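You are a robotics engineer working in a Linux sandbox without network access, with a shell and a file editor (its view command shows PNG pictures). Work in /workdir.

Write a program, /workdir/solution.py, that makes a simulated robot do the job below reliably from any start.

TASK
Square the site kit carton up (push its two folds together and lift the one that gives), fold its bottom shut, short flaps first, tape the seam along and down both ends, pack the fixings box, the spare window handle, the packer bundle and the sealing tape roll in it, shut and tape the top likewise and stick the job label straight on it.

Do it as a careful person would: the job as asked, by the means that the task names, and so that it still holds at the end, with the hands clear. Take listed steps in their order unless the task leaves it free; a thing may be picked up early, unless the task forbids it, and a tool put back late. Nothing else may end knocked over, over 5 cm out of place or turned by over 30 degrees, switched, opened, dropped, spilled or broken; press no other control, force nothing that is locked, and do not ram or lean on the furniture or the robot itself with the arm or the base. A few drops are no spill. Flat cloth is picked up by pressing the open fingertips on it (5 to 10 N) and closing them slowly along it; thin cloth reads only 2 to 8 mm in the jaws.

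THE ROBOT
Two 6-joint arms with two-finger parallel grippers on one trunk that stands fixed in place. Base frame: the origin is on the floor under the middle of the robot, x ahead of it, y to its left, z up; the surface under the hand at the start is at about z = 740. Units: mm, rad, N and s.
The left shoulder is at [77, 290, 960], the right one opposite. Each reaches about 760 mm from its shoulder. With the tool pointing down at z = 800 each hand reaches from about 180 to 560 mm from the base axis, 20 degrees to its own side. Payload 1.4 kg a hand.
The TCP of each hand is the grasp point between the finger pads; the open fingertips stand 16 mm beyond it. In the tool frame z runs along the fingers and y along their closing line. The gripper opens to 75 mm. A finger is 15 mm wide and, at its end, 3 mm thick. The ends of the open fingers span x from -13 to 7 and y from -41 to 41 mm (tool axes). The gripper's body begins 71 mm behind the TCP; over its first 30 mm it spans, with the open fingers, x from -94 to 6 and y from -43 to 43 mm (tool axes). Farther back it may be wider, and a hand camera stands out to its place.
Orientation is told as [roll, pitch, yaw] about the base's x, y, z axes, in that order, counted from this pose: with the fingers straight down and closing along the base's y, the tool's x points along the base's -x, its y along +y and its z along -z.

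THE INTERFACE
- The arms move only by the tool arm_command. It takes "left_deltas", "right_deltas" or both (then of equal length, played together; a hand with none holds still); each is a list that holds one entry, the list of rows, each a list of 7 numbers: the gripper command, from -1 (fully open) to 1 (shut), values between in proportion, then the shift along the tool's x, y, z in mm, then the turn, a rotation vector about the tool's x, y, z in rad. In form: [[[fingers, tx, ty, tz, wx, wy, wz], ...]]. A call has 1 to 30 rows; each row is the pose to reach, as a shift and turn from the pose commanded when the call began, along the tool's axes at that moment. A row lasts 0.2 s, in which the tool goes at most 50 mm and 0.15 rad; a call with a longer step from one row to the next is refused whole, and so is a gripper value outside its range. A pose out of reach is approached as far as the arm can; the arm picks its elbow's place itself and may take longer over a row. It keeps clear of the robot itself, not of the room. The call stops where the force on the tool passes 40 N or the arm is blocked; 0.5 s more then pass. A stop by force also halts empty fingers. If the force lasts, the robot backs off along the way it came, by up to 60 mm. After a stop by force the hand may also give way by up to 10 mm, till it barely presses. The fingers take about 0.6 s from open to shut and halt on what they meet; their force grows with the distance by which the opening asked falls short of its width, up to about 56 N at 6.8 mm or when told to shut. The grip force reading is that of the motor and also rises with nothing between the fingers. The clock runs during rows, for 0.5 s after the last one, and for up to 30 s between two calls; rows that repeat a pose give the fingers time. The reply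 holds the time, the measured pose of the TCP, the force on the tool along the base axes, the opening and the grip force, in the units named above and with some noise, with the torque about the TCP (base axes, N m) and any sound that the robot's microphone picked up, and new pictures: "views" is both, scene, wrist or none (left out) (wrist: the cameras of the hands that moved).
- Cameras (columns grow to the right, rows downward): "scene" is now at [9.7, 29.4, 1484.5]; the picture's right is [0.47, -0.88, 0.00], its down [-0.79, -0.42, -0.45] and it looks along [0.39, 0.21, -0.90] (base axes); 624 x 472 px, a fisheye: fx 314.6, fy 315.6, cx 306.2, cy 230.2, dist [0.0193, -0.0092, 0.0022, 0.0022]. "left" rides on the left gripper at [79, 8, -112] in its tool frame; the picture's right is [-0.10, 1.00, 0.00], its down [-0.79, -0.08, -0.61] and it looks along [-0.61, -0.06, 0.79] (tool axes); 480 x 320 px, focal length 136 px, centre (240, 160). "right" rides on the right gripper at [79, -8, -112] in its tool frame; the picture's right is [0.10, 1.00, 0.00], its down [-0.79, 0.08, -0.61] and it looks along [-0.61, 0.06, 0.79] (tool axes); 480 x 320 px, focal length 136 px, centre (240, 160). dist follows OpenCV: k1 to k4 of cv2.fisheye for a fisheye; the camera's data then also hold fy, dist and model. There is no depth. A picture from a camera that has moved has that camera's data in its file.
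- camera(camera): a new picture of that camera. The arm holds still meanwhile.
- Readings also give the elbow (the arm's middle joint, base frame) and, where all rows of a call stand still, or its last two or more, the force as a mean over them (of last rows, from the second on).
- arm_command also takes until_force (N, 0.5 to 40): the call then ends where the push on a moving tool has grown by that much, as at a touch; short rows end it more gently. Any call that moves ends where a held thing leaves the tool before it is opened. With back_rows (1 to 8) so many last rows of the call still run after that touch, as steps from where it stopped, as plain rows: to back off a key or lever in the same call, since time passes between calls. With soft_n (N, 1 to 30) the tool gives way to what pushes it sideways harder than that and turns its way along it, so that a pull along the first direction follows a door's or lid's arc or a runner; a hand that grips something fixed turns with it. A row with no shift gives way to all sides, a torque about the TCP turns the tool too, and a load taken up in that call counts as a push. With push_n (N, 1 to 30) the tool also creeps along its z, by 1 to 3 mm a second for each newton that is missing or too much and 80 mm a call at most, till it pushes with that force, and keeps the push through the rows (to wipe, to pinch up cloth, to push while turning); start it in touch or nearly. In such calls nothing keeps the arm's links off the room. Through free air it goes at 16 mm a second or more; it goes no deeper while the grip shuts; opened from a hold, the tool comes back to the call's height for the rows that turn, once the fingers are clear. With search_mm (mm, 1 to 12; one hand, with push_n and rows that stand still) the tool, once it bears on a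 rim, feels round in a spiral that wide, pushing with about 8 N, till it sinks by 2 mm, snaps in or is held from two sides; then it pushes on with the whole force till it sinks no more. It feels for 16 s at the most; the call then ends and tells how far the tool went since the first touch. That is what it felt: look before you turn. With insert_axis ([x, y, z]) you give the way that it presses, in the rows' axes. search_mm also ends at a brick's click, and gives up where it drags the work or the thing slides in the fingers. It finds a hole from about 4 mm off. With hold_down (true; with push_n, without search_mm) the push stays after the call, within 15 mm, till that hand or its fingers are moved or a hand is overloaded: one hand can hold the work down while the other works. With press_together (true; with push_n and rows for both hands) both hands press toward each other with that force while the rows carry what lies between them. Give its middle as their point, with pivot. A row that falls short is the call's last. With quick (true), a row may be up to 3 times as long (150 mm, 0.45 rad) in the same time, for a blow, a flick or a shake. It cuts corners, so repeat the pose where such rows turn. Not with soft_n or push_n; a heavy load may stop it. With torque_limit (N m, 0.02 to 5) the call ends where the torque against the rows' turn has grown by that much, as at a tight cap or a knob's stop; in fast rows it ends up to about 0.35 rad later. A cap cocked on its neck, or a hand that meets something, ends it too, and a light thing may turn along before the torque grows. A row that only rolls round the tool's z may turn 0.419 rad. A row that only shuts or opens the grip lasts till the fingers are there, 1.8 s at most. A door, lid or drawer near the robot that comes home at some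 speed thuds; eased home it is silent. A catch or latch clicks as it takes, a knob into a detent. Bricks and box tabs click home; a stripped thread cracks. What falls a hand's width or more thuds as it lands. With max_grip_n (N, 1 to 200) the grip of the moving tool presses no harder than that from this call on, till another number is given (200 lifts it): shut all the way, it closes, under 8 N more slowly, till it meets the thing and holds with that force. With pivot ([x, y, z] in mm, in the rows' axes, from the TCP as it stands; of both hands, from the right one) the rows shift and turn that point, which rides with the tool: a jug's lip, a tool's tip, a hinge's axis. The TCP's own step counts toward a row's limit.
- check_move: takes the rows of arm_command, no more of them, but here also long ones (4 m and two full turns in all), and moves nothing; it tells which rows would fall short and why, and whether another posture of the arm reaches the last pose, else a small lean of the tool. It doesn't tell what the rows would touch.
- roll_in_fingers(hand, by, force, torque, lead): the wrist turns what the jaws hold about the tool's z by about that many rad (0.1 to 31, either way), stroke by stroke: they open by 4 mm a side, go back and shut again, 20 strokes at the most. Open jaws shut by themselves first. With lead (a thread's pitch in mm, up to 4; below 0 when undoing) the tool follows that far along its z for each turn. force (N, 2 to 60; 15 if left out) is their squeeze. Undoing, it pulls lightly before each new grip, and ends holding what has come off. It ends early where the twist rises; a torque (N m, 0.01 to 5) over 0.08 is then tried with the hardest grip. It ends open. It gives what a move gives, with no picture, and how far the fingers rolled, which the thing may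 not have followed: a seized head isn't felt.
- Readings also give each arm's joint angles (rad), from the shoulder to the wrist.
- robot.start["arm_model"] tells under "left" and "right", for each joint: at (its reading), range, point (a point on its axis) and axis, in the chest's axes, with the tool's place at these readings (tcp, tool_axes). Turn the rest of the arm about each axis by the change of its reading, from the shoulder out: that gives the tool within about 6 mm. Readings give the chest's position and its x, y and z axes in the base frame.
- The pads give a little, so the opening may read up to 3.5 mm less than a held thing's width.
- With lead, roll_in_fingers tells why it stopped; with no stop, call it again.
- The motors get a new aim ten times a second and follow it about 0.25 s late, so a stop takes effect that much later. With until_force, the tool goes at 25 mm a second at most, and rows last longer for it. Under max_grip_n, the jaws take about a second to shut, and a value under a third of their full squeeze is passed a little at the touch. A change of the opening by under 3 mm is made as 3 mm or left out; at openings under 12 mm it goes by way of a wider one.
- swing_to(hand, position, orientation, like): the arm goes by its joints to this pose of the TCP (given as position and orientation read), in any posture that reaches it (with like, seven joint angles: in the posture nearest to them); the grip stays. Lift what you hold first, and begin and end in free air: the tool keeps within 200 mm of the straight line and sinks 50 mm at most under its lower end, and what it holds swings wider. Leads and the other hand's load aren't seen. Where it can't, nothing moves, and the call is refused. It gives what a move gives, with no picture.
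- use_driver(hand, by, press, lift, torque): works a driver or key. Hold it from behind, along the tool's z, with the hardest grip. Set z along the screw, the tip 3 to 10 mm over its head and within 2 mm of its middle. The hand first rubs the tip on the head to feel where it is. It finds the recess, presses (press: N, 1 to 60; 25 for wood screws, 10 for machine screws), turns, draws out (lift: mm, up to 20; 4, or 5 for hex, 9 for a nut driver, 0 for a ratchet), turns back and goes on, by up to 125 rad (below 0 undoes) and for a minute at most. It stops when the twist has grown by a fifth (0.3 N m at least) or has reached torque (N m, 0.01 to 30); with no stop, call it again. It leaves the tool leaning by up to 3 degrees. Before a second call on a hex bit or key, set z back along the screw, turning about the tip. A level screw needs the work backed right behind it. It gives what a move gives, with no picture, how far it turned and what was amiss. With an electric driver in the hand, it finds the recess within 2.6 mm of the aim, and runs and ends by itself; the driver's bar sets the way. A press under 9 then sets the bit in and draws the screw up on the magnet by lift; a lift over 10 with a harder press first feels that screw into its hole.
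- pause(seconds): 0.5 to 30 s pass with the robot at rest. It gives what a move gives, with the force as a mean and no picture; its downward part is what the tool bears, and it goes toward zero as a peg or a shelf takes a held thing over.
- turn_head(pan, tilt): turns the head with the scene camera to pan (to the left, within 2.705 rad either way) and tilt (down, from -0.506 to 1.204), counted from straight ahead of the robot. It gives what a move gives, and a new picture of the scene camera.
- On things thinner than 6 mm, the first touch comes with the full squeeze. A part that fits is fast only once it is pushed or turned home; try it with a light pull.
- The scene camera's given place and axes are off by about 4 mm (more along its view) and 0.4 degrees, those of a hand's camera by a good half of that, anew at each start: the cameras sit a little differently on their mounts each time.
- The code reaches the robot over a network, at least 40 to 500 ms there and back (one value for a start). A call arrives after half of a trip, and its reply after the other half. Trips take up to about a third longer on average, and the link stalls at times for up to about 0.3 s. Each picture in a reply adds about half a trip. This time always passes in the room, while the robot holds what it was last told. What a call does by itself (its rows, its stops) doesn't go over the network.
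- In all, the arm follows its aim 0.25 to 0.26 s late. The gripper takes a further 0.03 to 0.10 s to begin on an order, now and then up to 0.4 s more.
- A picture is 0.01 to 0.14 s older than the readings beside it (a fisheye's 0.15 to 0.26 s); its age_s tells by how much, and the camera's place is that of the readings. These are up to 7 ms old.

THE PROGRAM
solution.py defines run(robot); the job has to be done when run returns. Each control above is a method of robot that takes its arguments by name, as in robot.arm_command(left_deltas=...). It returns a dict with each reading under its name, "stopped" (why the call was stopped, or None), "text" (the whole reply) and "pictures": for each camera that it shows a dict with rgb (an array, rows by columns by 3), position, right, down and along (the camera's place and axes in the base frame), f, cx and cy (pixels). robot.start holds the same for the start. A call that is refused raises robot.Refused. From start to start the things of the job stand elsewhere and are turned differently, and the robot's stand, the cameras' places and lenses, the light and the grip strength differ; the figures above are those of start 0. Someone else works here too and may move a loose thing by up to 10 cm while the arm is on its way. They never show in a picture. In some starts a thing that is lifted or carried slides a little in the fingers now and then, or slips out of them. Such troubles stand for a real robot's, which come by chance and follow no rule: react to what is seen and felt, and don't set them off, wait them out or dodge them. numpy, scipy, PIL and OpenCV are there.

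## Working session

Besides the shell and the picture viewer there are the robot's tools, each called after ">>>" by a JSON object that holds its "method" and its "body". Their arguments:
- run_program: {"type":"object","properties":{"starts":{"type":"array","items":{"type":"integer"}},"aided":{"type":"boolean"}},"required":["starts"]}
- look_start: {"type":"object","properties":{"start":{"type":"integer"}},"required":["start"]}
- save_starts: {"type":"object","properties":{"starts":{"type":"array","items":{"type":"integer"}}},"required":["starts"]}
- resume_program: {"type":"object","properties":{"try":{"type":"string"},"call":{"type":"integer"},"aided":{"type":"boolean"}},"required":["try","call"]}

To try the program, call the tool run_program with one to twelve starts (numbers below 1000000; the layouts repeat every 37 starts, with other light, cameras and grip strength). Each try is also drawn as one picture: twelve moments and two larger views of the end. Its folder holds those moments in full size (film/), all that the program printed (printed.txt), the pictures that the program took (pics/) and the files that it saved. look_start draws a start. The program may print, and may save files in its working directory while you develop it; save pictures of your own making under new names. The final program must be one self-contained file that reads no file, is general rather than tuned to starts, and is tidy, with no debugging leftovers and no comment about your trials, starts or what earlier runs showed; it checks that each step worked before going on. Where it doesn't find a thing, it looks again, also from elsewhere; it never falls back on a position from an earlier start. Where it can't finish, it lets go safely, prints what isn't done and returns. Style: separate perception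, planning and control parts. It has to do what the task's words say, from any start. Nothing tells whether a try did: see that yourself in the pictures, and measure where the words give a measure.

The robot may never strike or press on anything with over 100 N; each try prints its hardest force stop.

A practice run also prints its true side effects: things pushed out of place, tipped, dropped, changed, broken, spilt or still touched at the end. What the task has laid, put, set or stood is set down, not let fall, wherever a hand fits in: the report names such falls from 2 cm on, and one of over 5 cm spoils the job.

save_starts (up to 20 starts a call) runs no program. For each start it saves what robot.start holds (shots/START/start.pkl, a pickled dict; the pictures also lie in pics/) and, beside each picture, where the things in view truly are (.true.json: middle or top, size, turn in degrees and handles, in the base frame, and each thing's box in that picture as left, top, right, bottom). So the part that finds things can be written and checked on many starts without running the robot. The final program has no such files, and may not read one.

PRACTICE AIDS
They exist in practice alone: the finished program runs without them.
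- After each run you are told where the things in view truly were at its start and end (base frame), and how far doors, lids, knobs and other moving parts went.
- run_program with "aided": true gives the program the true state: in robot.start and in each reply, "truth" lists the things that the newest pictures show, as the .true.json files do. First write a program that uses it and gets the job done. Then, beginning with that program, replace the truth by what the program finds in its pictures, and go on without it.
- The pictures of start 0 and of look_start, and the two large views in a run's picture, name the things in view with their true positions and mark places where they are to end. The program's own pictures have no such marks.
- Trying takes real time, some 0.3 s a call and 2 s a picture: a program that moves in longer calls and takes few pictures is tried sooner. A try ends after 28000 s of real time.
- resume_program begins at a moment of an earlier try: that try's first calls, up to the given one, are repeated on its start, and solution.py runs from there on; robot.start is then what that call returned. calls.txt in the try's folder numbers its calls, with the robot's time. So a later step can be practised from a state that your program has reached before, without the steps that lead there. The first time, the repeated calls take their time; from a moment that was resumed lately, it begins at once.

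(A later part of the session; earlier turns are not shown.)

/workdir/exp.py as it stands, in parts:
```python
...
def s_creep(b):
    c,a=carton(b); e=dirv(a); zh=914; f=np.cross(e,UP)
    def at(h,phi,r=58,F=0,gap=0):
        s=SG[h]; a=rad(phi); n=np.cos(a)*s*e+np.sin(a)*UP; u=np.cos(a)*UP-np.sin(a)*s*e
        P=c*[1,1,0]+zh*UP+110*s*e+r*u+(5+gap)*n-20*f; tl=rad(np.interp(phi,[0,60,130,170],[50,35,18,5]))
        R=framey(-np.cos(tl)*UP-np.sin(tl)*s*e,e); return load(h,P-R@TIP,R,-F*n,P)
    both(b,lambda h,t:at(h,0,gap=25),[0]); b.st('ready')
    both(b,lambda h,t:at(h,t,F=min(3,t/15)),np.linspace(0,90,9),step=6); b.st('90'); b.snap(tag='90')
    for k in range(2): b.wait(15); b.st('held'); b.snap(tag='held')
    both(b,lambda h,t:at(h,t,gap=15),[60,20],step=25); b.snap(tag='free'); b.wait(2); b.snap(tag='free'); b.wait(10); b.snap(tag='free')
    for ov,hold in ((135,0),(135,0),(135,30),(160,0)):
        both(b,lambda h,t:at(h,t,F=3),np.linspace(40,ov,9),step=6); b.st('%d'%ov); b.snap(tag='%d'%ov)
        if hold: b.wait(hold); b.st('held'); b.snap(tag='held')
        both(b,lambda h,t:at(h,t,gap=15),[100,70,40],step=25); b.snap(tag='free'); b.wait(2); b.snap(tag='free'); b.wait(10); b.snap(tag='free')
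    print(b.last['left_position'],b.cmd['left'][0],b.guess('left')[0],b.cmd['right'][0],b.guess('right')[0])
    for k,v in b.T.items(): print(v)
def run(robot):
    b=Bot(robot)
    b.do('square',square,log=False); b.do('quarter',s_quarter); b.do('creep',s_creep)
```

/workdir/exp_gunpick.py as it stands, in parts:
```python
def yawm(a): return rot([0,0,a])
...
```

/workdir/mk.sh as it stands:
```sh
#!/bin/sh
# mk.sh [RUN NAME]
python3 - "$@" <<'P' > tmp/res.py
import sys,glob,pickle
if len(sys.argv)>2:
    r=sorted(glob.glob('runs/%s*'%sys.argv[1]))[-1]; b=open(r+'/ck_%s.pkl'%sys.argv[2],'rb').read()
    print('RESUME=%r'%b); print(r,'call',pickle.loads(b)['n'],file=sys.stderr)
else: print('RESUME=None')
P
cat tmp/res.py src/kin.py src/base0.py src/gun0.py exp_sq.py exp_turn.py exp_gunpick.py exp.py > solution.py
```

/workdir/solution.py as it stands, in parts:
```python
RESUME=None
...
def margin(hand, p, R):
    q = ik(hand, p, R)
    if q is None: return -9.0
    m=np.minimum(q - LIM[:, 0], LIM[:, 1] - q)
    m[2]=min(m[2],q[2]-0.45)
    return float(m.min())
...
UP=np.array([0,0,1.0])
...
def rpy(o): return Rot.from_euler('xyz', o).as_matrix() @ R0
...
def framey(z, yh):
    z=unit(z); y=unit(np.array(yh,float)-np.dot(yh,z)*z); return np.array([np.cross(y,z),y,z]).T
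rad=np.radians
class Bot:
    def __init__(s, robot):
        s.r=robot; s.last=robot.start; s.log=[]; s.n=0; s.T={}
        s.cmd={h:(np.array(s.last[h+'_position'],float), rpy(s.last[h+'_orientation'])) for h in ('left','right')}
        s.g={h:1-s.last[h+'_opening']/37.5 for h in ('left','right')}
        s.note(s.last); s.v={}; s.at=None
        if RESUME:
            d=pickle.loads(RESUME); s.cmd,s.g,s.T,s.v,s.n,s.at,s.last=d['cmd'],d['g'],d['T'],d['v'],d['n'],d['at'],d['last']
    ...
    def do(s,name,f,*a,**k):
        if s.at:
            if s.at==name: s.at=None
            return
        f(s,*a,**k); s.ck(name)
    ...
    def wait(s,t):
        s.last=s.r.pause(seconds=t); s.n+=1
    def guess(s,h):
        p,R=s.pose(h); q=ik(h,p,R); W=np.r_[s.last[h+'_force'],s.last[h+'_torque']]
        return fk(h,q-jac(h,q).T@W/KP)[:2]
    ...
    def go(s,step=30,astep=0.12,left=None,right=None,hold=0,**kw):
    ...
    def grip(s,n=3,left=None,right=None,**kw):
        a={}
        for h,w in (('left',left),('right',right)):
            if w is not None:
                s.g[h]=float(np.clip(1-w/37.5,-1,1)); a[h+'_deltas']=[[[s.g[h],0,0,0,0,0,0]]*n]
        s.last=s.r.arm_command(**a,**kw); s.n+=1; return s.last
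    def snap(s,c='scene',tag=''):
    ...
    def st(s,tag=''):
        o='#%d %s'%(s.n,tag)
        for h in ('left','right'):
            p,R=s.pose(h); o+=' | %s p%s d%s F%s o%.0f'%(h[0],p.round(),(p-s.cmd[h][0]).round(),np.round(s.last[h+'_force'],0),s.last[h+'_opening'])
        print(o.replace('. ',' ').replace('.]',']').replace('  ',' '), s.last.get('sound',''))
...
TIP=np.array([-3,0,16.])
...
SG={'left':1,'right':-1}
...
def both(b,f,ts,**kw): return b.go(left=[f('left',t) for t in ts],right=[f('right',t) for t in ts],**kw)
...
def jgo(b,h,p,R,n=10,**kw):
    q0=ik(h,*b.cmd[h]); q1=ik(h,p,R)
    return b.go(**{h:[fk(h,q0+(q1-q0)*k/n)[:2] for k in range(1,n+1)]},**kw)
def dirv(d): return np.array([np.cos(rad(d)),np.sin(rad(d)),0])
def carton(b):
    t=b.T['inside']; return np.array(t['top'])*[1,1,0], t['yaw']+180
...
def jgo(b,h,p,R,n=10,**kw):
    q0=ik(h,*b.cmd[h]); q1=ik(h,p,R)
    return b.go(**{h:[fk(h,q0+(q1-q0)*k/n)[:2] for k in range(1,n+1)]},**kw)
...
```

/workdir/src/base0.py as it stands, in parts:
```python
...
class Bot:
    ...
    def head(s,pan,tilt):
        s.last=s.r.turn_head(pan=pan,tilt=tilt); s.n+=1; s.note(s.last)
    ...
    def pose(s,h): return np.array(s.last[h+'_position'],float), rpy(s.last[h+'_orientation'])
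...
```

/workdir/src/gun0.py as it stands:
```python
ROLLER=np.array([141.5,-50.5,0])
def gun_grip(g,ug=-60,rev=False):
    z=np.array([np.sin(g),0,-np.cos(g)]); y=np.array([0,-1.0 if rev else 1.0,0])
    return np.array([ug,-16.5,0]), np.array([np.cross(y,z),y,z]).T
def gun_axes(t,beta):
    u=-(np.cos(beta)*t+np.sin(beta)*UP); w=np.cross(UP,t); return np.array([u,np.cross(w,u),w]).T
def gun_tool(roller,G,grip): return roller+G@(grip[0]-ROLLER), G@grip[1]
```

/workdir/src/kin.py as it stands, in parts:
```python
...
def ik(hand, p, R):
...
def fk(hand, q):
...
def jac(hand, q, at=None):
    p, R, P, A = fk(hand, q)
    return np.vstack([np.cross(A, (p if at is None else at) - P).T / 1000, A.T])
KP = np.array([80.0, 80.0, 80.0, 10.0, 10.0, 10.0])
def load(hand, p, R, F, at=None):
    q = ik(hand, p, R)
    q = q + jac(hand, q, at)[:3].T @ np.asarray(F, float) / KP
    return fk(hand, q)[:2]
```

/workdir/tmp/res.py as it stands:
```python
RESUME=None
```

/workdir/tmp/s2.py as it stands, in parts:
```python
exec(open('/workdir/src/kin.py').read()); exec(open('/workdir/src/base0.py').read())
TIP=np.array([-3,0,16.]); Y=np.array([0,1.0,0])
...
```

```bash
cd /workdir
python3 - <<'E'
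s=open('/workdir/src/kin.py').read()
s=s[:s.index('def load(')]+'''def load(hand, p, R, F, at=None, *more):
    q = ik(hand, p, R)
    if q is None: print('   !no ik',hand,p); return p,R
    a=(F,at)+more
    dq=sum(jac(hand, q, at)[:3].T @ np.asarray(F, float) / KP for F,at in zip(a[::2],a[1::2]))
    return fk(hand, q+dq)[:2]
'''
open('/workdir/src/kin.py','w').write(s)
s=open('/workdir/exp.py').read()
s=s[:s.index('def run(')]+'''
def s_yaw(b):
    c0,a0=carton(b); a0=(a0%180); c1=np.array([390,0,0.]); a1=-10; ztop=988
    def at(t,up=0):
        c=c0+(c1-c0)*t; e=dirv(a0+(a1-a0)*t); n=np.cross(UP,e)
        R=framey(-UP*np.cos(rad(35))+e*np.sin(rad(35)),n); return c+77*n-20*e+(ztop-14+up)*UP,R
    b.go(left=(np.array([330,300,1000.]),rpy([-0.6,0,0])))
    b.grip(right=50); jgo(b,'right',*at(0,45)); b.go(right=at(0),step=10); b.st('over flap')
    b.grip(right=0,n=5,max_grip_n=20); b.st('pinched')
    b.go(right=[at(t,4) for t in np.linspace(0,1,9)]+[at(1,-3)],step=10,astep=0.07); b.st('yawed')
    b.grip(right=50); b.go(right=at(1,45)); b.snap(tag='yawed')
def s_longs(b):
    c,a=carton(b); e=dirv(a); e*=np.sign(e[0]); m=np.cross(UP,e); zh=914; b.v.update(c=c,e=e,m=m)
    def at(h,phi,r=54,F=0,gap=0,x=None):
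        s=SG[h]; a=rad(phi); n=np.cos(a)*s*m+np.sin(a)*UP; u=np.cos(a)*UP-np.sin(a)*s*m
        P=c+zh*UP+75*s*m+r*u+(4+gap)*n+(x or 0)*e; tl=rad(np.interp(phi,[0,90],[50,35]))
        R=framey(-np.cos(tl)*UP-np.sin(tl)*s*m+0.3*e,m); return load(h,P-R@TIP,R,-F*n,P)
    b.grip(left=0,right=0,max_grip_n=200)
    both(b,lambda h,t:at(h,0,r=t,gap=40),[110,54]); b.st('ready')
    last=0
    for ph,f in ((45,4),(90,7)):
        both(b,lambda h,t:at(h,t,F=min(f,t/8)),np.linspace(last,ph,5),step=6); b.st('ph%d'%ph); b.snap(tag='ph%d'%ph); last=ph
    b.wait(20); b.st('held'); b.snap(tag='held')
    for f in (4,2,0):
        both(b,lambda h,t:at(h,90,F=f),[0],step=6); b.st('F%d'%f); b.snap(tag='F%d'%f)
    both(b,lambda h,t:at(h,t,gap=5),[70,50,35],step=10); both(b,lambda h,t:at(h,30,r=60,gap=30),[0]); b.snap(tag='free')
def run(robot):
    b=Bot(robot)
    b.do('square',square,log=False); b.do('quarter',s_quarter); b.do('creep',s_creep); b.do('yaw',s_yaw); b.do('longs',s_longs)
'''
open('/workdir/exp.py','w').write(s)
E
cat > dry.py <<'E'
#!/usr/bin/env python3
"""dry run of solution.py with an ideal robot (needs RESUME)"""
import sys,os,numpy as np
G={}; exec(open('solution.py').read(),G); os.makedirs('tmp/dry',exist_ok=True); os.chdir('tmp/dry')
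import pickle
d=pickle.loads(G['RESUME'])
class Fake:
    class Refused(Exception): pass
    def __init__(s): s.P=dict(d['cmd']); s.start=s.rep()
    def rep(s,**k):
        r=dict(stopped=None,pictures={c:{} for c in('scene','left','right')},truth=[])
        for h,(p,R) in s.P.items(): r.update({h+'_position':p,h+'_orientation':G['to_rpy'](R),h+'_force':np.zeros(3),h+'_torque':np.zeros(3),h+'_opening':0})
        return r
    def arm_command(s,**k):
        for h in s.P:
            if h+'_deltas' in k:
                r=np.array(k[h+'_deltas'][0][-1]); p,R=s.P[h]; s.P[h]=(p+R@r[1:4],R@G['rot'](r[4:]))
        return s.rep()
    camera=pause=turn_head=lambda s,**k:s.rep()
G['Bot'].st=lambda s,tag='':print('-',tag)
G['Bot'].snap=lambda s,*a,**k:None
G['run'](Fake())
E
chmod +x dry.py; ./mk.sh 025 creep; ./dry.py
```

```text
- over flap
- pinched
- yawed
   !margin right -9.0 [ 383.67   79.3  1019.  ]
== ck yaw 82
   !no ik left [ 530.59   12.6  1032.58]
   !no ik left [530.59  12.6  976.58]
   !margin left -9.0 [530.59  12.6  976.58]
   !margin right -0.65 [269.15   8.03 976.58]
- ready
   !no ik left [490.6   11.9  976.58]
   !no ik left [479.66  11.73 976.74]
   !no ik left [468.96  11.55 974.82]
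   !no ik left [458.91  11.39 970.91]
   !no ik left [449.86  11.25 965.18]
   !margin left -9.0 [449.86  11.25 965.18]
   !margin right -0.63 [354.47   7.62 959.15]
- ph45
   !no ik left [449.86  11.25 965.18]
   !no ik left [442.17  11.12 957.86]
   !no ik left [436.1   11.03 949.24]
   !no ik left [431.88  10.96 939.66]
   !no ik left [429.66  10.93 929.52]
   !margin left -9.0 [429.66  10.93 929.52]
   !margin right -0.35 [351.72   0.73 900.8 ]
- ph90
- held
   !no ik left [429.66  10.93 929.52]
   !margin left -9.0 [429.66  10.93 929.52]
   !margin right -0.31 [359.8    4.9  912.75]
- F4
   !no ik left [429.66  10.93 929.52]
   !margin left -9.0 [429.66  10.93 929.52]
   !margin right -0.31 [365.02   7.48 921.02]
- F2
   !no ik left [429.66  10.93 929.52]
   !margin left -9.0 [429.66  10.93 929.52]
   !margin right -0.31 [370.08   9.89 929.52]
- F0
   !no ik left [436.71  11.04 951.88]
   !no ik left [449.47  11.25 965.94]
   !no ik left [461.94  11.45 973.23]
   !margin left -9.0 [461.94  11.45 973.23]
   !margin right -0.38 [337.8    9.28 973.23]
   !no ik left [485.14  11.85 992.63]
   !margin left -9.0 [485.14  11.85 992.63]
   !margin right -0.46 [314.6    8.87 992.63]
== ck longs 92runs/025_start3 call 73
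```

```bash
cd /workdir; sed -i 's/return c+77\*n-20\*e+(ztop-14+up)\*UP,R/return c-77*n-70*e+(ztop-14+up)*UP,R/; s/\*at(0,45))/*at(0,38))/; s/b.go(right=at(1,45))/b.go(right=at(1,38))/' exp.py; sed -i "s/    c,a=carton(b); e=dirv(a); e\*=np.sign/    if DRY: b.T['inside']=dict(top=[390,0,906],yaw=-10)\n    c,a=carton(b); e=dirv(a); e*=np.sign/" exp.py; sed -i 's/^R0 = /DRY=False\nR0 = /' src/base0.py; sed -i "s/^import pickle/import pickle; G['DRY']=True/" dry.py; ./mk.sh 025 creep; ./dry.py
```

```text
- over flap
- pinched
- yawed
== ck yaw 82
- ready
- ph45
- ph90
- held
- F4
- F2
- F0
== ck longs 92runs/025_start3 call 73
```

>>> {"method": "resume_program", "body": {"try": "runs/025_start3", "call": 73, "aided": true}}

```text
start 3: the program ran to its end; ended at 307 s after 27 calls; force stops 0; side effects: none; picture: runs/026_start3/film.png
truly, at the start (base frame, mm): fixings box middle [391.0, 160.0, 756.0], turned 27.0 degrees; site kit carton inside top [413.0, -34.0, 818.0], turned -91.0 degrees; spare window handle middle [500.0, 365.0, 749.0], turned 68.0 degrees; packer bundle middle [597.0, 163.0, 752.0], turned 154.0 degrees; sealing tape roll middle [398.0, 319.0, 750.0], turned -102.0 degrees; job label middle [707.0, 185.0, 815.0], turned -100.0 degrees; site kit carton front bottom flap middle [369.0, -33.0, 742.0], turned to 0.0 degrees (shut 90.0, open 0.0); site kit carton left bottom flap middle [373.0, 2.0, 748.0], turned to 0.0 degrees (shut 90.0, open 0.0); site kit carton back bottom flap middle [367.0, -183.0, 751.0], turned to 0.0 degrees (shut 90.0, open 0.0); site kit carton left wall middle [456.0, 1.0, 748.0], turned to 2.0 degrees (shut 90.0, open 0.0); site kit carton back wall middle [453.0, -184.0, 751.0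], turned to 178.0 degrees (shut 90.0, open 0.0); site kit carton front top flap middle [541.0, -35.0, 742.0], turned to 0.0 degrees (shut 90.0, open 0.0); site kit carton left top flap middle [538.0, 0.0, 748.0], turned to 0.0 degrees (shut 90.0, open 0.0); site kit carton back top flap middle [540.0, -185.0, 751.0], turned to 0.0 degrees (shut 90.0, open 0.0)
truly, at the end (base frame, mm): site kit carton middle [405.0, 60.0, 864.0], turned 168.0 degrees; fixings box middle [390.0, 162.0, 756.0], turned 24.0 degrees; site kit carton inside top [389.0, -15.0, 906.0], turned 168.0 degrees; spare window handle middle [500.0, 365.0, 749.0], turned 68.0 degrees; packer bundle middle [597.0, 163.0, 752.0], turned 154.0 degrees; sealing tape roll middle [398.0, 319.0, 750.0], turned -102.0 degrees; job label middle [707.0, 185.0, 815.0], turned -100.0 degrees; site kit carton back bottom flap middle [368.0, -88.0, 950.0], turned to 1.3 degrees (shut 90.0, open 0.0); site kit carton front bottom flap middle [404.0, 60.0, 950.0], turned to 1.4 degrees (shut 90.0, open 0.0); site kit carton back wall middle [367.0, -89.0, 864.0], turned to 92.6 degrees (shut 90.0, open 0.0); site kit carton right bottom flap middle [313.0, -1.0, 910.0], turned to 86.8 degrees (shut 90.0, open 0.0); site kit carton left bottom flap middle [459.0, -27.0, 910.0], turned to 87.0 degrees (shut 90.0, open 0.0); site kit carton right wall middle [276.0, 8.0, 864.0], turned to 87.4 degrees (shut 90.0, open 0.0); site kit carton left wall middle [496.0, -37.0, 864.0], turned to 87.4 degrees (shut 90.0, open 0.0); site kit carton front top flap middle [404.0, 60.0, 778.0], turned to 0.9 degrees (shut 90.0, open 0.0); site kit carton back top flap middle [368.0, -88.0, 778.0], turned to 1.5 degrees (shut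 90.0, open 0.0)
truly, parts that move: site kit carton front bottom flap turns from 90 (shut) to 0 (open) degrees: 0 at the start, 0 to 11.1 on the way, 1.4 at the end; site kit carton left bottom flap turns from 90 (shut) to 0 (open) degrees: 0 at the start, -0.1 to 158.2 on the way, 87 at the end; site kit carton back bottom flap turns from 90 (shut) to 0 (open) degrees: 0 at the start, -1.3 to 9.7 on the way, 1.3 at the end; site kit carton left wall turns from 90 (shut) to 0 (open) degrees: 2 at the start, 2 to 135 on the way, 87.4 at the end; site kit carton back wall turns from 90 (shut) to 0 (open) degrees: 178 at the start, 45 to 178 on the way, 92.6 at the end; site kit carton front top flap turns from 90 (shut) to 0 (open) degrees: 0 at the start, 0 to 1.6 on the way, 0.9 at the end; site kit carton left top flap turns from 90 (shut) to 0 (open) degrees: 0 at the start, 0 to 0.1 on the way, 0.1 at the end; site kit carton back top flap turns from 90 (shut) to 0 (open) degrees: 0 at the start, -0.2 to 1.8 on the way, 1.5 at the end
#77 over flap | l p[ 330 298 1002] d[-0 -2 2] F[-2 -1 0] o0 | r p[477 -66 968] d[-1 -1 -6] F[5 2 2] o50 
#78 pinched | l p[ 330 298 1002] d[ 0 -2 2] F[-1 -1 -0] o0 | r p[479 -66 969] d[ 1 -1 -5] F[-1 -1 0] o3 
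#80 yawed | l p[ 330 299 1002] d[ 0 -1 2] F[-1 -1 -1] o0 | r p[306 -65 973] d[-2 -1 2] F[ 1 -1 2] o3 
#83 yawed [scene] in[387. -13. 906.]/173 bbf=1 rbf=87 lbf=87 lw=90
== ck yaw 83
#85 ready | l p[398 119 983] d[2 1 6] F[-0 1 1] o0 | r p[ 366 -142 981] d[ 2 -1 4] F[3 0 2] o0 
#86 ph45 | l p[393 62 958] d[15 28 1] F[-1 11 2] o0 | r p[375 -89 953] d[ 7 -30 -5] F[ -3 -12  2] o0 
#87 ph45 [scene] in[390. -13. 906.]/174 fbf=11 bbf=9 rbf=87 lbf=87 lw=89 ftf=1
#88 ph90 | l p[388 61 908] d[20 25 9] F[2 7 5] o0 | r p[364 -88 899] d[ 8 -28  1] F[-1 -8 4] o0 
#89 ph90 [scene] in[390. -15. 906.]/174 fbf=6 bbf=7 rbf=87 lbf=87 ftf=1 lw=88
#90 held | l p[387 62 906] d[19 26 8] F[3 9 5] o0 | r p[364 -88 898] d[ 8 -27  1] F[ -1 -10  4] o0 
#91 held [scene] in[390. -14. 906.]/174 fbf=6 bbf=7 rbf=87 lbf=87 ftf=1 lw=88
#92 F4 | l p[387 62 906] d[12 34 -5] F[-1 10 2] o0 | r p[365 -88 899] d[ -0 -35 -12] F[ -3 -11  0] o0 
#93 F4 [scene] in[390. -14. 906.]/174 fbf=6 bbf=7 rbf=87 lbf=87 ftf=1 lw=88
#94 F2 | l p[388 61 907] d[ 8 39 -13] F[-2 12 2] o0 | r p[365 -88 900] d[ -5 -41 -20] F[ -3 -10  0] o0 
#95 F2 [scene] in[390. -14. 906.]/174 fbf=6 bbf=7 rbf=87 lbf=87 ftf=1 lw=88
#96 F0 | l p[388 61 908] d[ 5 44 -22] F[-0 11 -1] o0 | r p[366 -88 900] d[-10 -46 -30] F[ -4 -12 -3] o0 
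#97 F0 [scene] in[390. -14. 906.]/174 fbf=6 bbf=7 rbf=87 lbf=87 lw=88
#100 free [scene] in[389. -12. 909.]/170 fbf=1 bbf=1 rbf=86 lbf=87 lw=87 btf=1
== ck longs 100
```

```bash
cd /workdir; python3 - <<'E'
s=open('/workdir/exp.py').read()
a=s.index("    b.grip(left=0,right=0,max_grip_n=200)"); z=s.index('def run(')
s=s[:a]+'''    b.grip(left=0,right=0,max_grip_n=200)
    both(b,lambda h,t:at(h,0,r=t,gap=40),[110,62]); b.st('ready')
    for f in (3,6,9,12,15,18):
        both(b,lambda h,t:at(h,5,r=62,F=f),[0],step=6); b.st('F%d'%f); b.snap(tag='F%d'%f)
        ph=b.T['front bottom flap']['now']
        if ph>20: break
    while ph<85 and not DRY and b.n<130:
        ph+=12
        both(b,lambda h,t:at(h,min(ph,90),r=60,F=f),[0],step=6); b.st('ph%d'%ph); b.snap(tag='ph%d'%ph)
        ph=b.T['front bottom flap']['now']; f=max(f-3,7)
    b.wait(20); b.st('held'); b.snap(tag='held')
    for f in (5,3,1):
        both(b,lambda h,t:at(h,90,F=f),[0],step=6); b.st('F%d'%f); b.snap(tag='F%d'%f)
    both(b,lambda h,t:at(h,t,gap=5),[70,50,35],step=10); both(b,lambda h,t:at(h,30,r=60,gap=30),[0]); b.snap(tag='free')
'''+s[z:]
open('/workdir/exp.py','w').write(s)
E
./mk.sh 026 yaw; ./dry.py | grep -v '^-'
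```

```text
== ck longs 97runs/026_start3 call 83
```

>>> {"method": "resume_program", "body": {"try": "runs/026_start3", "call": 10, "aided": true}}

```text
start 3: the program ran to its end; ended at 99 s after 58 calls; force stops 0; side effects: site carton back bottom is still touched; site carton right top is still touched; site carton front top is still touched; picture: runs/027_start3/film.png
truly, at the start (base frame, mm): fixings box middle [391.0, 160.0, 756.0], turned 27.0 degrees; site kit carton inside top [413.0, -34.0, 818.0], turned -91.0 degrees; spare window handle middle [500.0, 365.0, 749.0], turned 68.0 degrees; packer bundle middle [597.0, 163.0, 752.0], turned 154.0 degrees; sealing tape roll middle [398.0, 319.0, 750.0], turned -102.0 degrees; job label middle [707.0, 185.0, 815.0], turned -100.0 degrees; site kit carton front bottom flap middle [369.0, -33.0, 742.0], turned to 0.0 degrees (shut 90.0, open 0.0); site kit carton left bottom flap middle [373.0, 2.0, 748.0], turned to 0.0 degrees (shut 90.0, open 0.0); site kit carton back bottom flap middle [367.0, -183.0, 751.0], turned to 0.0 degrees (shut 90.0, open 0.0); site kit carton left wall middle [456.0, 1.0, 748.0], turned to 2.0 degrees (shut 90.0, open 0.0); site kit carton back wall middle [453.0, -184.0, 751.0], turned to 178.0 degrees (shut 90.0, open 0.0); site kit carton front top flap middle [541.0, -35.0, 742.0], turned to 0.0 degrees (shut 90.0, open 0.0); site kit carton left top flap middle [538.0, 0.0, 748.0], turned to 0.0 degrees (shut 90.0, open 0.0); site kit carton back top flap middle [540.0, -185.0, 751.0], turned to 0.0 degrees (shut 90.0, open 0.0)
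truly, at the end (base frame, mm): site kit carton middle [374.0, 59.0, 904.0], turned -41.0 degrees; fixings box middle [391.0, 160.0, 756.0], turned 27.0 degrees; site kit carton inside top [312.0, 3.0, 879.0], turned -41.0 degrees; spare window handle middle [500.0, 365.0, 749.0], turned 68.0 degrees; packer bundle middle [597.0, 163.0, 752.0], turned 154.0 degrees; sealing tape roll middle [398.0, 319.0, 750.0], turned -102.0 degrees; job label middle [707.0, 185.0, 815.0], turned -100.0 degrees; site kit carton front top flap middle [407.0, 50.0, 984.0], turned to 1.5 degrees (shut 90.0, open 0.0); site kit carton right top flap middle [421.0, -55.0, 963.0], turned to 1.0 degrees (shut 90.0, open 0.0); site kit carton right wall middle [389.0, -48.0, 887.0], turned to 112.8 degrees (shut 90.0, open 0.0); site kit carton back top flap middle [282.0, -23.0, 1028.0], turned to 1.2 degrees (shut 90.0, open 0.0); site kit carton left top flap middle [265.0, 83.0, 1042.0], turned to 0.8 degrees (shut 90.0, open 0.0); site kit carton back wall middle [248.0, -16.0, 949.0], turned to 67.2 degrees (shut 90.0, open 0.0); site kit carton front bottom flap middle [341.0, 67.0, 825.0], turned to -0.1 degrees (shut 90.0, open 0.0); site kit carton left wall middle [233.0, 91.0, 966.0], turned to 112.8 degrees (shut 90.0, open 0.0); site kit carton right bottom flap middle [358.0, -40.0, 812.0], turned to 1.2 degrees (shut 90.0, open 0.0)
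truly, parts that move: site kit carton front bottom flap turns from 90 (shut) to 0 (open) degrees: 0 at the start, -0.1 to 1.3 on the way, -0.1 at the end; site kit carton left bottom flap turns from 90 (shut) to 0 (open) degrees: 0 at the start, -0.1 to 0 on the way, -0.1 at the end; site kit carton back bottom flap turns from 90 (shut) to 0 (open) degrees: 0 at the start, 0 to 1.5 on the way, 1.5 at the end; site kit carton left wall turns from 90 (shut) to 0 (open) degrees: 2 at the start, 2 to 135 on the way, 112.8 at the end; site kit carton back wall turns from 90 (shut) to 0 (open) degrees: 178 at the start, 45 to 178 on the way, 67.2 at the end; site kit carton front top flap turns from 90 (shut) to 0 (open) degrees: 0 at the start, 0 to 1.7 on the way, 1.5 at the end; site kit carton left top flap turns from 90 (shut) to 0 (open) degrees: 0 at the start, 0 to 2 on the way, 0.8 at the end; site kit carton back top flap turns from 90 (shut) to 0 (open) degrees: 0 at the start, 0 to 1.3 on the way, 1.2 at the end
85] d[-2 -3 -4] F[-0 -4 -1] o0 
#110 ph13 [scene] in[333. -30. 938.]/-52 ftf=1 fbf=1 lw=135 ltf=1
#111 ph13 | l p[378 60 978] d[ 1 13 -9] F[ 2 3 -1] o0 | r p[363 -75 985] d[-2 -3 -4] F[ 0 -3 0] o0 
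#112 ph13 [scene] in[333. -30. 938.]/-52 ftf=1 fbf=1 lw=135 ltf=1
#113 ph13 | l p[378 60 978] d[ 1 13 -9] F[ 2 3 -1] o0 | r p[363 -75 985] d[-2 -3 -4] F[-0 -3 0] o0 
#114 ph13 [scene] in[334. -30. 938.]/-52 ftf=1 fbf=1 lw=135 ltf=1
#115 ph13 | l p[378 60 978] d[ 1 13 -9] F[ 2 3 -0] o0 | r p[363 -75 985] d[-2 -3 -4] F[-1 -5 -1] o0 
#116 ph13 [scene] in[334. -30. 938.]/-52 ftf=1 fbf=1 lw=135 ltf=1
#117 ph13 | l p[378 60 978] d[ 1 13 -9] F[ 2 4 -1] o0 | r p[363 -75 985] d[-2 -3 -4] F[ 0 -4 0] o0 
#118 ph13 [scene] in[334. -30. 938.]/-52 ftf=1 fbf=1 lw=135 ltf=1
#119 ph13 | l p[378 60 978] d[ 1 13 -9] F[ 1 4 -1] o0 | r p[363 -75 985] d[-2 -3 -4] F[-1 -4 -1] o0 
#120 ph13 [scene] in[334. -30. 938.]/-52 ftf=1 fbf=1 lw=135 ltf=1
#121 ph13 | l p[378 60 978] d[ 1 13 -9] F[ 2 3 -1] o0 | r p[363 -75 985] d[-2 -3 -4] F[-0 -4 -1] o0 
#122 ph13 [scene] in[334. -30. 938.]/-52 ftf=1 fbf=1 lw=135 ltf=1
#123 ph13 | l p[378 60 978] d[ 1 13 -8] F[ 2 2 -2] o0 | r p[363 -75 985] d[-2 -3 -4] F[-1 -5 -2] o0 
#124 ph13 [scene] in[334. -30. 938.]/-52 ftf=1 fbf=1 lw=135 ltf=1
#125 ph13 | l p[378 60 978] d[ 1 13 -8] F[2 4 0] o0 | r p[363 -75 985] d[-2 -3 -4] F[-2 -4 -0] o0 
#126 ph13 [scene] in[334. -30. 938.]/-52 ftf=1 fbf=1 lw=135 ltf=1
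#127 ph13 | l p[378 60 978] d[ 1 13 -8] F[ 2 3 -1] o0 | r p[363 -75 986] d[-2 -3 -4] F[ 0 -4 0] o0 
#128 ph13 [scene] in[334. -30. 938.]/-52 ftf=1 fbf=1 lw=135 ltf=1
#129 ph13 | l p[378 60 978] d[ 1 13 -8] F[2 4 0] o0 | r p[363 -75 986] d[-2 -3 -4] F[-2 -4 -1] o0 
#130 ph13 [scene] in[334. -30. 938.]/-52 ftf=1 fbf=1 lw=135 ltf=1
#131 held | l p[378 60 979] d[ 1 13 -8] F[ 1 4 -1] o0 | r p[363 -75 986] d[-2 -3 -4] F[-1 -4 -1] o0 
#132 held [scene] in[334. -30. 938.]/-52 ftf=1 fbf=1 lw=135 ltf=1
#133 F5 | l p[382 39 922] d[ 9 9 15] F[-2 5 3] o0 | r p[368 -74 898] d[ 6 -19 -8] F[-0 -6 -2] o0 
#134 F5 [scene] in[329. -35. 870.]/-29 ftf=1 rbf=1 lw=135 ltf=1
#135 F3 | l p[381 39 923] d[ 3 14 8] F[-0 7 4] o0 | r p[366 -74 898] d[ -1 -25 -17] F[ 1 -7 -5] o0 
#136 F3 [scene] in[327. -35. 870.]/-29 ftf=1 rbf=1 btf=1 lw=135
#137 F1 | l p[381 39 924] d[-0 19 -1] F[-2 8 2] o0 | r p[367 -74 898] d[ -7 -30 -26] F[ 1 -8 -4] o0 
#138 F1 [scene] in[327. -35. 871.]/-29 ftf=1 rbf=1 btf=1 lw=135
#141 free [scene] in[312.   2. 878.]/-41 ftf=1 rtf=1 btf=1 lw=113
== ck longs 141
```

```bash
cd /workdir; head -3 runs/026*/calls.txt; tail -2 runs/026*/calls.txt
```

```text
1 1.3 s turn_head
2 4.2 s arm_command
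3 6.4 s arm_command
99 306.5 s arm_command
100 306.6 s camera
```

>>> {"method": "resume_program", "body": {"try": "runs/026_start3", "call": 83, "aided": true}}

```text
start 3: the program ran to its end; ended at 314 s after 29 calls; force stops 0; side effects: none; picture: runs/028_start3/film.png
truly, at the start (base frame, mm): fixings box middle [391.0, 160.0, 756.0], turned 27.0 degrees; site kit carton inside top [413.0, -34.0, 818.0], turned -91.0 degrees; spare window handle middle [500.0, 365.0, 749.0], turned 68.0 degrees; packer bundle middle [597.0, 163.0, 752.0], turned 154.0 degrees; sealing tape roll middle [398.0, 319.0, 750.0], turned -102.0 degrees; job label middle [707.0, 185.0, 815.0], turned -100.0 degrees; site kit carton front bottom flap middle [369.0, -33.0, 742.0], turned to 0.0 degrees (shut 90.0, open 0.0); site kit carton left bottom flap middle [373.0, 2.0, 748.0], turned to 0.0 degrees (shut 90.0, open 0.0); site kit carton back bottom flap middle [367.0, -183.0, 751.0], turned to 0.0 degrees (shut 90.0, open 0.0); site kit carton left wall middle [456.0, 1.0, 748.0], turned to 2.0 degrees (shut 90.0, open 0.0); site kit carton back wall middle [453.0, -184.0, 751.0], turned to 178.0 degrees (shut 90.0, open 0.0); site kit carton front top flap middle [541.0, -35.0, 742.0], turned to 0.0 degrees (shut 90.0, open 0.0); site kit carton left top flap middle [538.0, 0.0, 748.0], turned to 0.0 degrees (shut 90.0, open 0.0); site kit carton back top flap middle [540.0, -185.0, 751.0], turned to 0.0 degrees (shut 90.0, open 0.0)
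truly, at the end (base frame, mm): site kit carton middle [408.0, 63.0, 864.0], turned 173.0 degrees; fixings box middle [390.0, 162.0, 756.0], turned 24.0 degrees; site kit carton inside top [398.0, -13.0, 906.0], turned 173.0 degrees; spare window handle middle [500.0, 365.0, 749.0], turned 68.0 degrees; packer bundle middle [597.0, 163.0, 752.0], turned 154.0 degrees; sealing tape roll middle [398.0, 319.0, 750.0], turned -102.0 degrees; job label middle [707.0, 185.0, 815.0], turned -100.0 degrees; site kit carton front bottom flap middle [404.0, 32.0, 935.0], turned to 53.3 degrees (shut 90.0, open 0.0); site kit carton back bottom flap middle [388.0, -59.0, 935.0], turned to 53.3 degrees (shut 90.0, open 0.0); site kit carton back wall middle [384.0, -89.0, 864.0], turned to 91.5 degrees (shut 90.0, open 0.0); site kit carton right bottom flap middle [323.0, -5.0, 909.0], turned to 88.2 degrees (shut 90.0, open 0.0); site kit carton left bottom flap middle [469.0, -22.0, 909.0], turned to 88.2 degrees (shut 90.0, open 0.0); site kit carton right wall middle [285.0, 1.0, 864.0], turned to 88.5 degrees (shut 90.0, open 0.0); site kit carton left wall middle [507.0, -28.0, 864.0], turned to 88.5 degrees (shut 90.0, open 0.0); site kit carton front top flap middle [408.0, 62.0, 778.0], turned to 1.0 degrees (shut 90.0, open 0.0); site kit carton back top flap middle [384.0, -89.0, 778.0], turned to 0.5 degrees (shut 90.0, open 0.0)
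truly, parts that move: site kit carton front bottom flap turns from 90 (shut) to 0 (open) degrees: 0 at the start, 0 to 90.3 on the way, 53.3 at the end; site kit carton left bottom flap turns from 90 (shut) to 0 (open) degrees: 0 at the start, 0 to 97 on the way, 88.2 at the end; site kit carton back bottom flap turns from 90 (shut) to 0 (open) degrees: 0 at the start, -1.3 to 90.3 on the way, 53.3 at the end; site kit carton left wall turns from 90 (shut) to 0 (open) degrees: 2 at the start, 2 to 90.6 on the way, 88.5 at the end; site kit carton back wall turns from 90 (shut) to 0 (open) degrees: 178 at the start, 89.4 to 178 on the way, 91.5 at the end; site kit carton front top flap turns from 90 (shut) to 0 (open) degrees: 0 at the start, 0 to 1 on the way, 1 at the end; site kit carton left top flap turns from 90 (shut) to 0 (open) degrees: 0 at the start, 0 to 0.1 on the way, 0.1 at the end; site kit carton back top flap turns from 90 (shut) to 0 (open) degrees: 0 at the start, 0 to 0.8 on the way, 0.5 at the end
#85 ready | l p[397 119 988] d[1 1 4] F[1 0 1] o0 | r p[ 365 -143 989] d[ 1 -1 4] F[0 0 2] o0 
#86 F3 | l p[386 70 986] d[ 0 6 -2] F[-2 3 -2] o0 | r p[364 -96 985] d[-4 -7 -5] F[-2 -2 -0] o0 
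#87 F3 [scene] in[391. -15. 906.]/172 bbf=3 fbf=3 rbf=87 lbf=87 lw=88
#88 F6 | l p[384 67 987] d[ 4 11 -5] F[-0 4 0] o0 | r p[364 -93 985] d[ -3 -11 -10] F[-2 -4 -2] o0 
#89 F6 [scene] in[391. -15. 906.]/173 bbf=6 fbf=6 rbf=87 lbf=87 lw=88
#90 F9 | l p[382 63 990] d[ 7 14 -6] F[1 5 1] o0 | r p[364 -88 990] d[ 0 -14 -10] F[ 0 -5 1] o0 
#91 F9 [scene] in[391. -15. 906.]/173 fbf=10 bbf=10 rbf=87 lbf=87 lw=88
#92 F12 | l p[380 58 993] d[10 16 -7] F[1 6 2] o0 | r p[363 -83 994] d[ 1 -16 -10] F[-2 -6 -0] o0 
#93 F12 [scene] in[391. -15. 906.]/173 fbf=14 bbf=14 rbf=87 lbf=87 lw=88
#94 F15 | l p[ 373  49 1000] d[ 9 14 -4] F[0 6 2] o0 | r p[ 362 -74 1002] d[ 3 -13 -8] F[-2 -5 1] o0 
#95 F15 [scene] in[391. -15. 906.]/173 fbf=21 bbf=20 rbf=87 lbf=87 lw=88
#96 ph33 | l p[368 20 982] d[10 -1 23] F[0 3 5] o0 | r p[364 -43 987] d[10 3 24] F[-1 -3 4] o0 
#97 ph33 [scene] in[390. -15. 906.]/173 fbf=48 bbf=45 rbf=88 lbf=88 lw=88
#98 ph60 | l p[367  8 952] d[ 9 -18 32] F[-1 -0 5] o0 | r p[366 -33 955] d[15 19 34] F[-2 1 4] o0 
#99 ph60 [scene] in[390. -15. 906.]/173 bbf=72 fbf=76 rbf=89 lbf=89 lw=88
#100 ph88 | l p[368  7 936] d[ 6 -28 45] F[-1 1 11] o0 | r p[367 -32 935] d[16 28 45] F[-3 -0 9] o0 
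#101 ph88 [scene] in[390. -15. 906.]/173 bbf=90 fbf=90 rbf=90 lbf=90 lw=88
#102 held | l p[369  7 936] d[ 6 -28 45] F[-2 0 11] o0 | r p[367 -32 935] d[16 28 45] F[-2 -3 10] o0 
#103 held [scene] in[390. -15. 906.]/173 bbf=90 fbf=90 rbf=90 lbf=90 lw=88
#104 F5 | l p[369  8 937] d[ -4 -23 30] F[-3 -2 7] o0 | r p[368 -33 936] d[ 6 22 30] F[-1 2 7] o0 
#105 F5 [scene] in[390. -15. 906.]/173 bbf=90 fbf=90 rbf=90 lbf=90 lw=88
#106 F3 | l p[370  8 938] d[ -8 -18 22] F[-0 -3 7] o0 | r p[368 -33 937] d[ 0 17 21] F[-0 2 7] o0 
#107 F3 [scene] in[390. -15. 906.]/173 bbf=90 fbf=90 rbf=90 lbf=90 lw=88
#108 F1 | l p[370  7 938] d[-12 -13 13] F[-4 0 3] o0 | r p[368 -32 937] d[-5 12 13] F[-1 1 3] o0 
#109 F1 [scene] in[390. -15. 906.]/173 bbf=90 fbf=90 rbf=90 lbf=90 lw=88
#112 free [scene] in[398. -13. 906.]/173 fbf=53 bbf=53 rbf=88 lbf=88 lw=88 ftf=1
== ck longs 112
```

```bash
cd /workdir
python3 - <<'E'
s=open('/workdir/exp.py').read()
a=s.index("    b.grip(left=0,right=0,max_grip_n=200)"); z=s.index('def run(')
s=s[:a]+'''    b.grip(left=0,right=0,max_grip_n=200)
    X={'left':-50,'right':20}
    both(b,lambda h,t:at(h,0,r=t,gap=40),[110,62]); b.st('ready')
    both(b,lambda h,t:at(h,t[0],r=60,F=t[1],x=t[2]*X[h]),[(5,4,0),(10,10,0),(25,10,0),(45,6,0.3),(70,4,0.6),(90,4,1)],step=6); b.st('shut'); b.snap(tag='shut')
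    b.wait(10)
    b.go(left=hold(b,-65,18,up=10)); b.grip(left=40); b.go(left=[hold(b,-65,0,up=10),hold(b,-65,0,F=9)],step=6); b.st('held')
    b.go(right=at('right',60,r=70,gap=70,x=20)); b.st('alone'); b.snap(tag='alone')
def hold(b,x,y,up=0,F=0,lean=0):
    c,e,m=(b.v[k] for k in 'cem'); P=c+x*e+y*m+(920+up)*UP
    R=framey(-UP+0.5*e-lean*m,m); return load('left',P-R@TIP,R,-F*UP,P)
def s_gun(b):
    b.head(-0.6,1.0)
    jgo(b,'right',np.array([300,-330,980.]),rpy([0,0,-0.3])); b.snap()
    if DRY: b.T['red tape gun']=dict(centre=[470,-500,769],yaw=0)
    t=b.T['red tape gun']; c=np.array(t['centre']); G=yawm(rad(t['yaw'])); print(c,t['yaw'])
    def tool(c,G,grip,up=0,W=0): return load('right',c+G@grip[0]+up*UP,G@grip[1],W*UP,c+G@[15,0,0]+up*UP)
    g1=gun_grip(rad(25),-65); b.grip(right=70)
    b.go(right=tool(c,G,g1,80)); b.go(right=tool(c,G,g1,-5),step=10); b.grip(right=0,n=4); b.st('gripped')
    c2=c+[-90,10,0]; az=np.arctan2(c2[1]+300-100,c2[0]-60-60)
    G2=yawm(az+rad(82)); print('turn to',np.degrees(az)+82)
    b.go(right=[tool(c,G,g1,0,5),tool(c,G,g1,25,5),tool(c2,G2,g1,25,5),tool(c2,G2,g1,0,5),tool(c2,G2,g1,-5,0)],step=10,astep=0.08); b.st('turned')
    b.grip(right=70); b.go(right=tool(c2,G2,g1,110)); b.snap()
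    if DRY: b.T['red tape gun']=dict(centre=c2,yaw=np.degrees(az)+82)
    t=b.T['red tape gun']; c=np.array(t['centre']); G=yawm(rad(t['yaw'])); print(c,t['yaw'])
    g2=gun_grip(rad(15),-55,True); p,R=tool(c,G,g2,110); print(ik('right',p,R))
    jgo(b,'right',p,R)
    b.go(right=tool(c,G,g2,-5),step=10); b.grip(right=0,n=4); b.st('gripped'); b.snap('right','held')
    b.go(right=[tool(c,G,g2,0,5),tool(c,G,g2,150,5)],step=15); b.st('lifted'); b.v['grip']=g2
def gun(b,s,h,beta,F=0*UP,y=0):
    c,e,m=(b.v[k] for k in 'cem'); t=-e; G=gun_axes(t,rad(beta)); P=c+s*t+h*UP+y*m+b.v.get('off',0)
    p,R=gun_tool(P,G,b.v['grip']); return load('right',p,R,F,P,5*UP,P+G@([15,0,0]-ROLLER))
def guntruth(b):
    b.snap(); t=b.T['red tape gun']; p,R=b.pose('right'); G=R@b.v['grip'][1].T
    print('  gun',t['centre'],t.get('yaw'),t.get('tilt'),t.get('handles'),'model',p-G@b.v['grip'][0],p+G@([-94,-16.5,0]-b.v['grip'][0]),'roller',p+G@(ROLLER-b.v['grip'][0]))
def s_ready(b):
    b.head(-0.1,1.0)
    jgo(b,'right',*gun(b,-160,900,92,y=-170),n=14); b.st('side'); guntruth(b)
    b.go(right=gun(b,-160,868,95)); b.st('behind'); guntruth(b); b.snap('left','behind')
def s_tape(b):
    t=-b.v['e']
    b.go(right=gun(b,-126,868,95,6*t),step=4); b.st('touch'); guntruth(b); b.snap('left','touch')
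    b.go(right=gun(b,-126,900,95,6*t),step=4); b.st('up'); guntruth(b)
    b.go(right=[gun(b,-114-12*np.cos(a),916+12*np.sin(a),95-10*a,6*(np.cos(a)*t-np.sin(a)*UP)) for a in np.linspace(0,np.pi/2,5)],step=4); b.st('edge'); guntruth(b); b.snap('left','edge')
    b.go(right=gun(b,-60,928,70,-6*UP),step=4); b.st('top'); guntruth(b); b.snap('left','top')
def run(robot):
    b=Bot(robot)
    b.do('square',square,log=False); b.do('quarter',s_quarter); b.do('creep',s_creep); b.do('yaw',s_yaw); b.do('longs',s_longs)
    b.do('gun',s_gun); b.do('ready',s_ready); b.do('tape',s_tape)
'''
open('/workdir/exp.py','w').write(s)
E
./mk.sh 026 yaw; ./dry.py | cut -c1-150
```

```text
- ready
- shut
- held
- alone
== ck longs 92
[ 470 -500  769] 0
- gripped
turn to 33.87786953788429
- turned
[ 380 -490  769] 33.87786953788429
[-0.93  0.39  1.83  0.9   1.31  1.63]
- gripped
- lifted
== ck gun 105
   !no ik right [ 558.27 -202.29 1095.19]runs/026_start3 call 83
Traceback (most recent call last):
  File "/workdir/./dry.py", line 22, in <module>
    G['run'](Fake())
    ~~~~~~~~^^^^^^^^
  File "<string>", line 356, in run
  File "<string>", line 88, in do
  File "<string>", line 345, in s_ready
  File "<string>", line 269, in jgo
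TypeError: unsupported operand type(s) for -: 'NoneType' and 'float'
```

```bash
cd /workdir; cat > tmp/q.py <<'E'
G={}; exec(open('solution.py').read(),G); globals().update(G)
c=np.array([390,-15,0.]); e=dirv(-7); m=np.cross(UP,e); t=-e
for gam in (15,):
  grip=gun_grip(rad(gam),-55,True)
  for beta in (100,90,80,60,45):
    print('beta',beta)
    for s,h,y in ((-160,868,0),(-126,868,0),(-140,868,-60),(-140,868,-110),(-126,900,0),(-140,950,0),(-114,928,0),(0,928,0),(114,928,0),(126,868,0),(0,960,-100),(0,960,-200)):
        p,R=gun_tool(c+s*t+h*UP+y*m,gun_axes(t,rad(beta)),grip); q=ik('right',p,R)
        print('  ',s,h,y,round(margin('right',p,R),2),q)
E
python3 tmp/q.py
```

```text
beta 100
   -160 868 0 -9.0 None
   -126 868 0 0.07 [ 0.21  0.97  0.52  0.83  0.38 -0.53]
   -140 868 -60 -9.0 None
   -140 868 -110 -9.0 None
   -126 900 0 -9.0 None
   -140 950 0 -9.0 None
   -114 928 0 -9.0 None
   0 928 0 0.43 [ 0.31  0.32  1.37  0.49  0.46 -0.38]
   114 928 0 0.56 [ 0.46 -0.09  1.86  0.28  0.59 -0.22]
   126 868 0 0.58 [ 0.49 -0.11  2.12  0.02  0.61 -0.2 ]
   0 960 -100 0.26 [ 0.07  0.35  1.11  1.18  0.3  -0.86]
   0 960 -200 -0.84 [-0.19  0.76  0.42  2.37  0.28 -1.82]
beta 90
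   -160 868 0 0.32 [ 0.22  0.82  0.77  0.66  0.43 -0.63]
   -126 868 0 0.41 [ 0.24  0.62  1.11  0.48  0.45 -0.59]
   -140 868 -60 0.32 [ 0.12  0.66  1.    0.75  0.35 -0.82]
   -140 868 -110 0.26 [ 0.01  0.71  0.88  1.08  0.29 -1.08]
   -126 900 0 0.41 [ 0.24  0.65  0.94  0.63  0.45 -0.59]
   -140 950 0 -9.0 None
   -114 928 0 0.41 [ 0.25  0.63  0.86  0.71  0.45 -0.58]
   0 928 0 0.51 [ 0.37  0.13  1.58  0.38  0.55 -0.45]
   114 928 0 0.69 [ 0.56 -0.25  1.97  0.25  0.73 -0.31]
   126 868 0 0.72 [ 0.59 -0.28  2.23  0.01  0.75 -0.29]
   0 960 -100 0.31 [ 0.1   0.11  1.4   0.95  0.34 -0.85]
   0 960 -200 -0.53 [-0.2   0.4   0.97  2.07  0.27 -1.87]
beta 80
   -160 868 0 0.46 [ 0.26  0.54  1.25  0.35  0.49 -0.69]
   -126 868 0 0.48 [ 0.28  0.4   1.46  0.25  0.52 -0.66]
   -140 868 -60 0.37 [ 0.14  0.41  1.42  0.46  0.4  -0.85]
   -140 868 -110 0.29 [ 0.03  0.41  1.36  0.72  0.32 -1.08]
   -126 900 0 0.48 [ 0.28  0.41  1.33  0.38  0.52 -0.66]
   -140 950 0 0.47 [ 0.27  0.52  0.95  0.65  0.51 -0.68]
   -114 928 0 0.49 [ 0.3   0.37  1.27  0.46  0.53 -0.65]
   0 928 0 0.62 [ 0.44 -0.04  1.78  0.27  0.65 -0.53]
   114 928 0 0.86 [ 0.69 -0.39  2.08  0.22  0.89 -0.4 ]
   126 868 0 0.71 [ 0.73 -0.43  2.34 -0.01  0.93 -0.38]
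   0 960 -100 0.36 [ 0.14 -0.12  1.65  0.76  0.4  -0.86]
   0 960 -200 -0.36 [-0.22  0.14  1.28  1.9   0.26 -1.94]
beta 60
   -160 868 0 0.61 [ 0.35  0.19  1.87 -0.1   0.64 -0.85]
   -126 868 0 0.65 [ 0.39  0.08  2.   -0.15  0.68 -0.83]
   -140 868 -60 0.49 [ 0.22  0.04  2.02 -0.02  0.52 -0.95]
   -140 868 -110 0.36 [ 0.07  0.    2.02  0.17  0.4  -1.12]
   -126 900 0 0.65 [ 0.39  0.05  1.9  -0.02  0.68 -0.83]
   -140 950 0 0.63 [ 0.37  0.09  1.66  0.19  0.66 -0.84]
   -114 928 0 0.66 [ 0.41  0.    1.84  0.08  0.7  -0.82]
   0 928 0 0.88 [ 0.64 -0.36  2.16  0.06  0.92 -0.72]
   114 928 0 0.74 [ 1.08 -0.63  2.31  0.12  1.34 -0.59]
   126 868 0 0.5 [ 1.14 -0.65  2.56 -0.1   1.4  -0.58]
   0 960 -100 0.53 [ 0.26 -0.54  2.09  0.46  0.56 -0.91]
   0 960 -200 -0.17 [-0.27 -0.28  1.76  1.7   0.23 -2.15]
beta 45
   -160 868 0 0.73 [ 0.44  0.04  2.24 -0.44  0.77 -1.  ]
   -126 868 0 0.71 [ 0.5  -0.07  2.35 -0.45  0.82 -0.98]
   -140 868 -60 0.59 [ 0.29 -0.14  2.39 -0.36  0.63 -1.06]
   -140 868 -110 0.43 [ 0.12 -0.21  2.41 -0.21  0.47 -1.18]
   -126 900 0 0.79 [ 0.5  -0.12  2.25 -0.31  0.82 -0.98]
   -140 950 0 0.76 [ 0.47 -0.12  2.05 -0.1   0.8  -0.99]
   -114 928 0 0.81 [ 0.52 -0.19  2.2  -0.19  0.85 -0.97]
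   0 928 0 0.63 [ 0.85 -0.53  2.43 -0.12  1.17 -0.88]
   114 928 0 0.55 [ 1.43 -0.7   2.5  -0.04  1.74 -0.77]
   126 868 0 0.33 [ 1.5  -0.67  2.73 -0.3   1.8  -0.76]
   0 960 -100 0.67 [ 0.44 -0.84  2.38  0.29  0.77 -1.  ]
   0 960 -200 -0.49 [-0.34 -0.52  2.06  1.77  0.19 -2.55]
```

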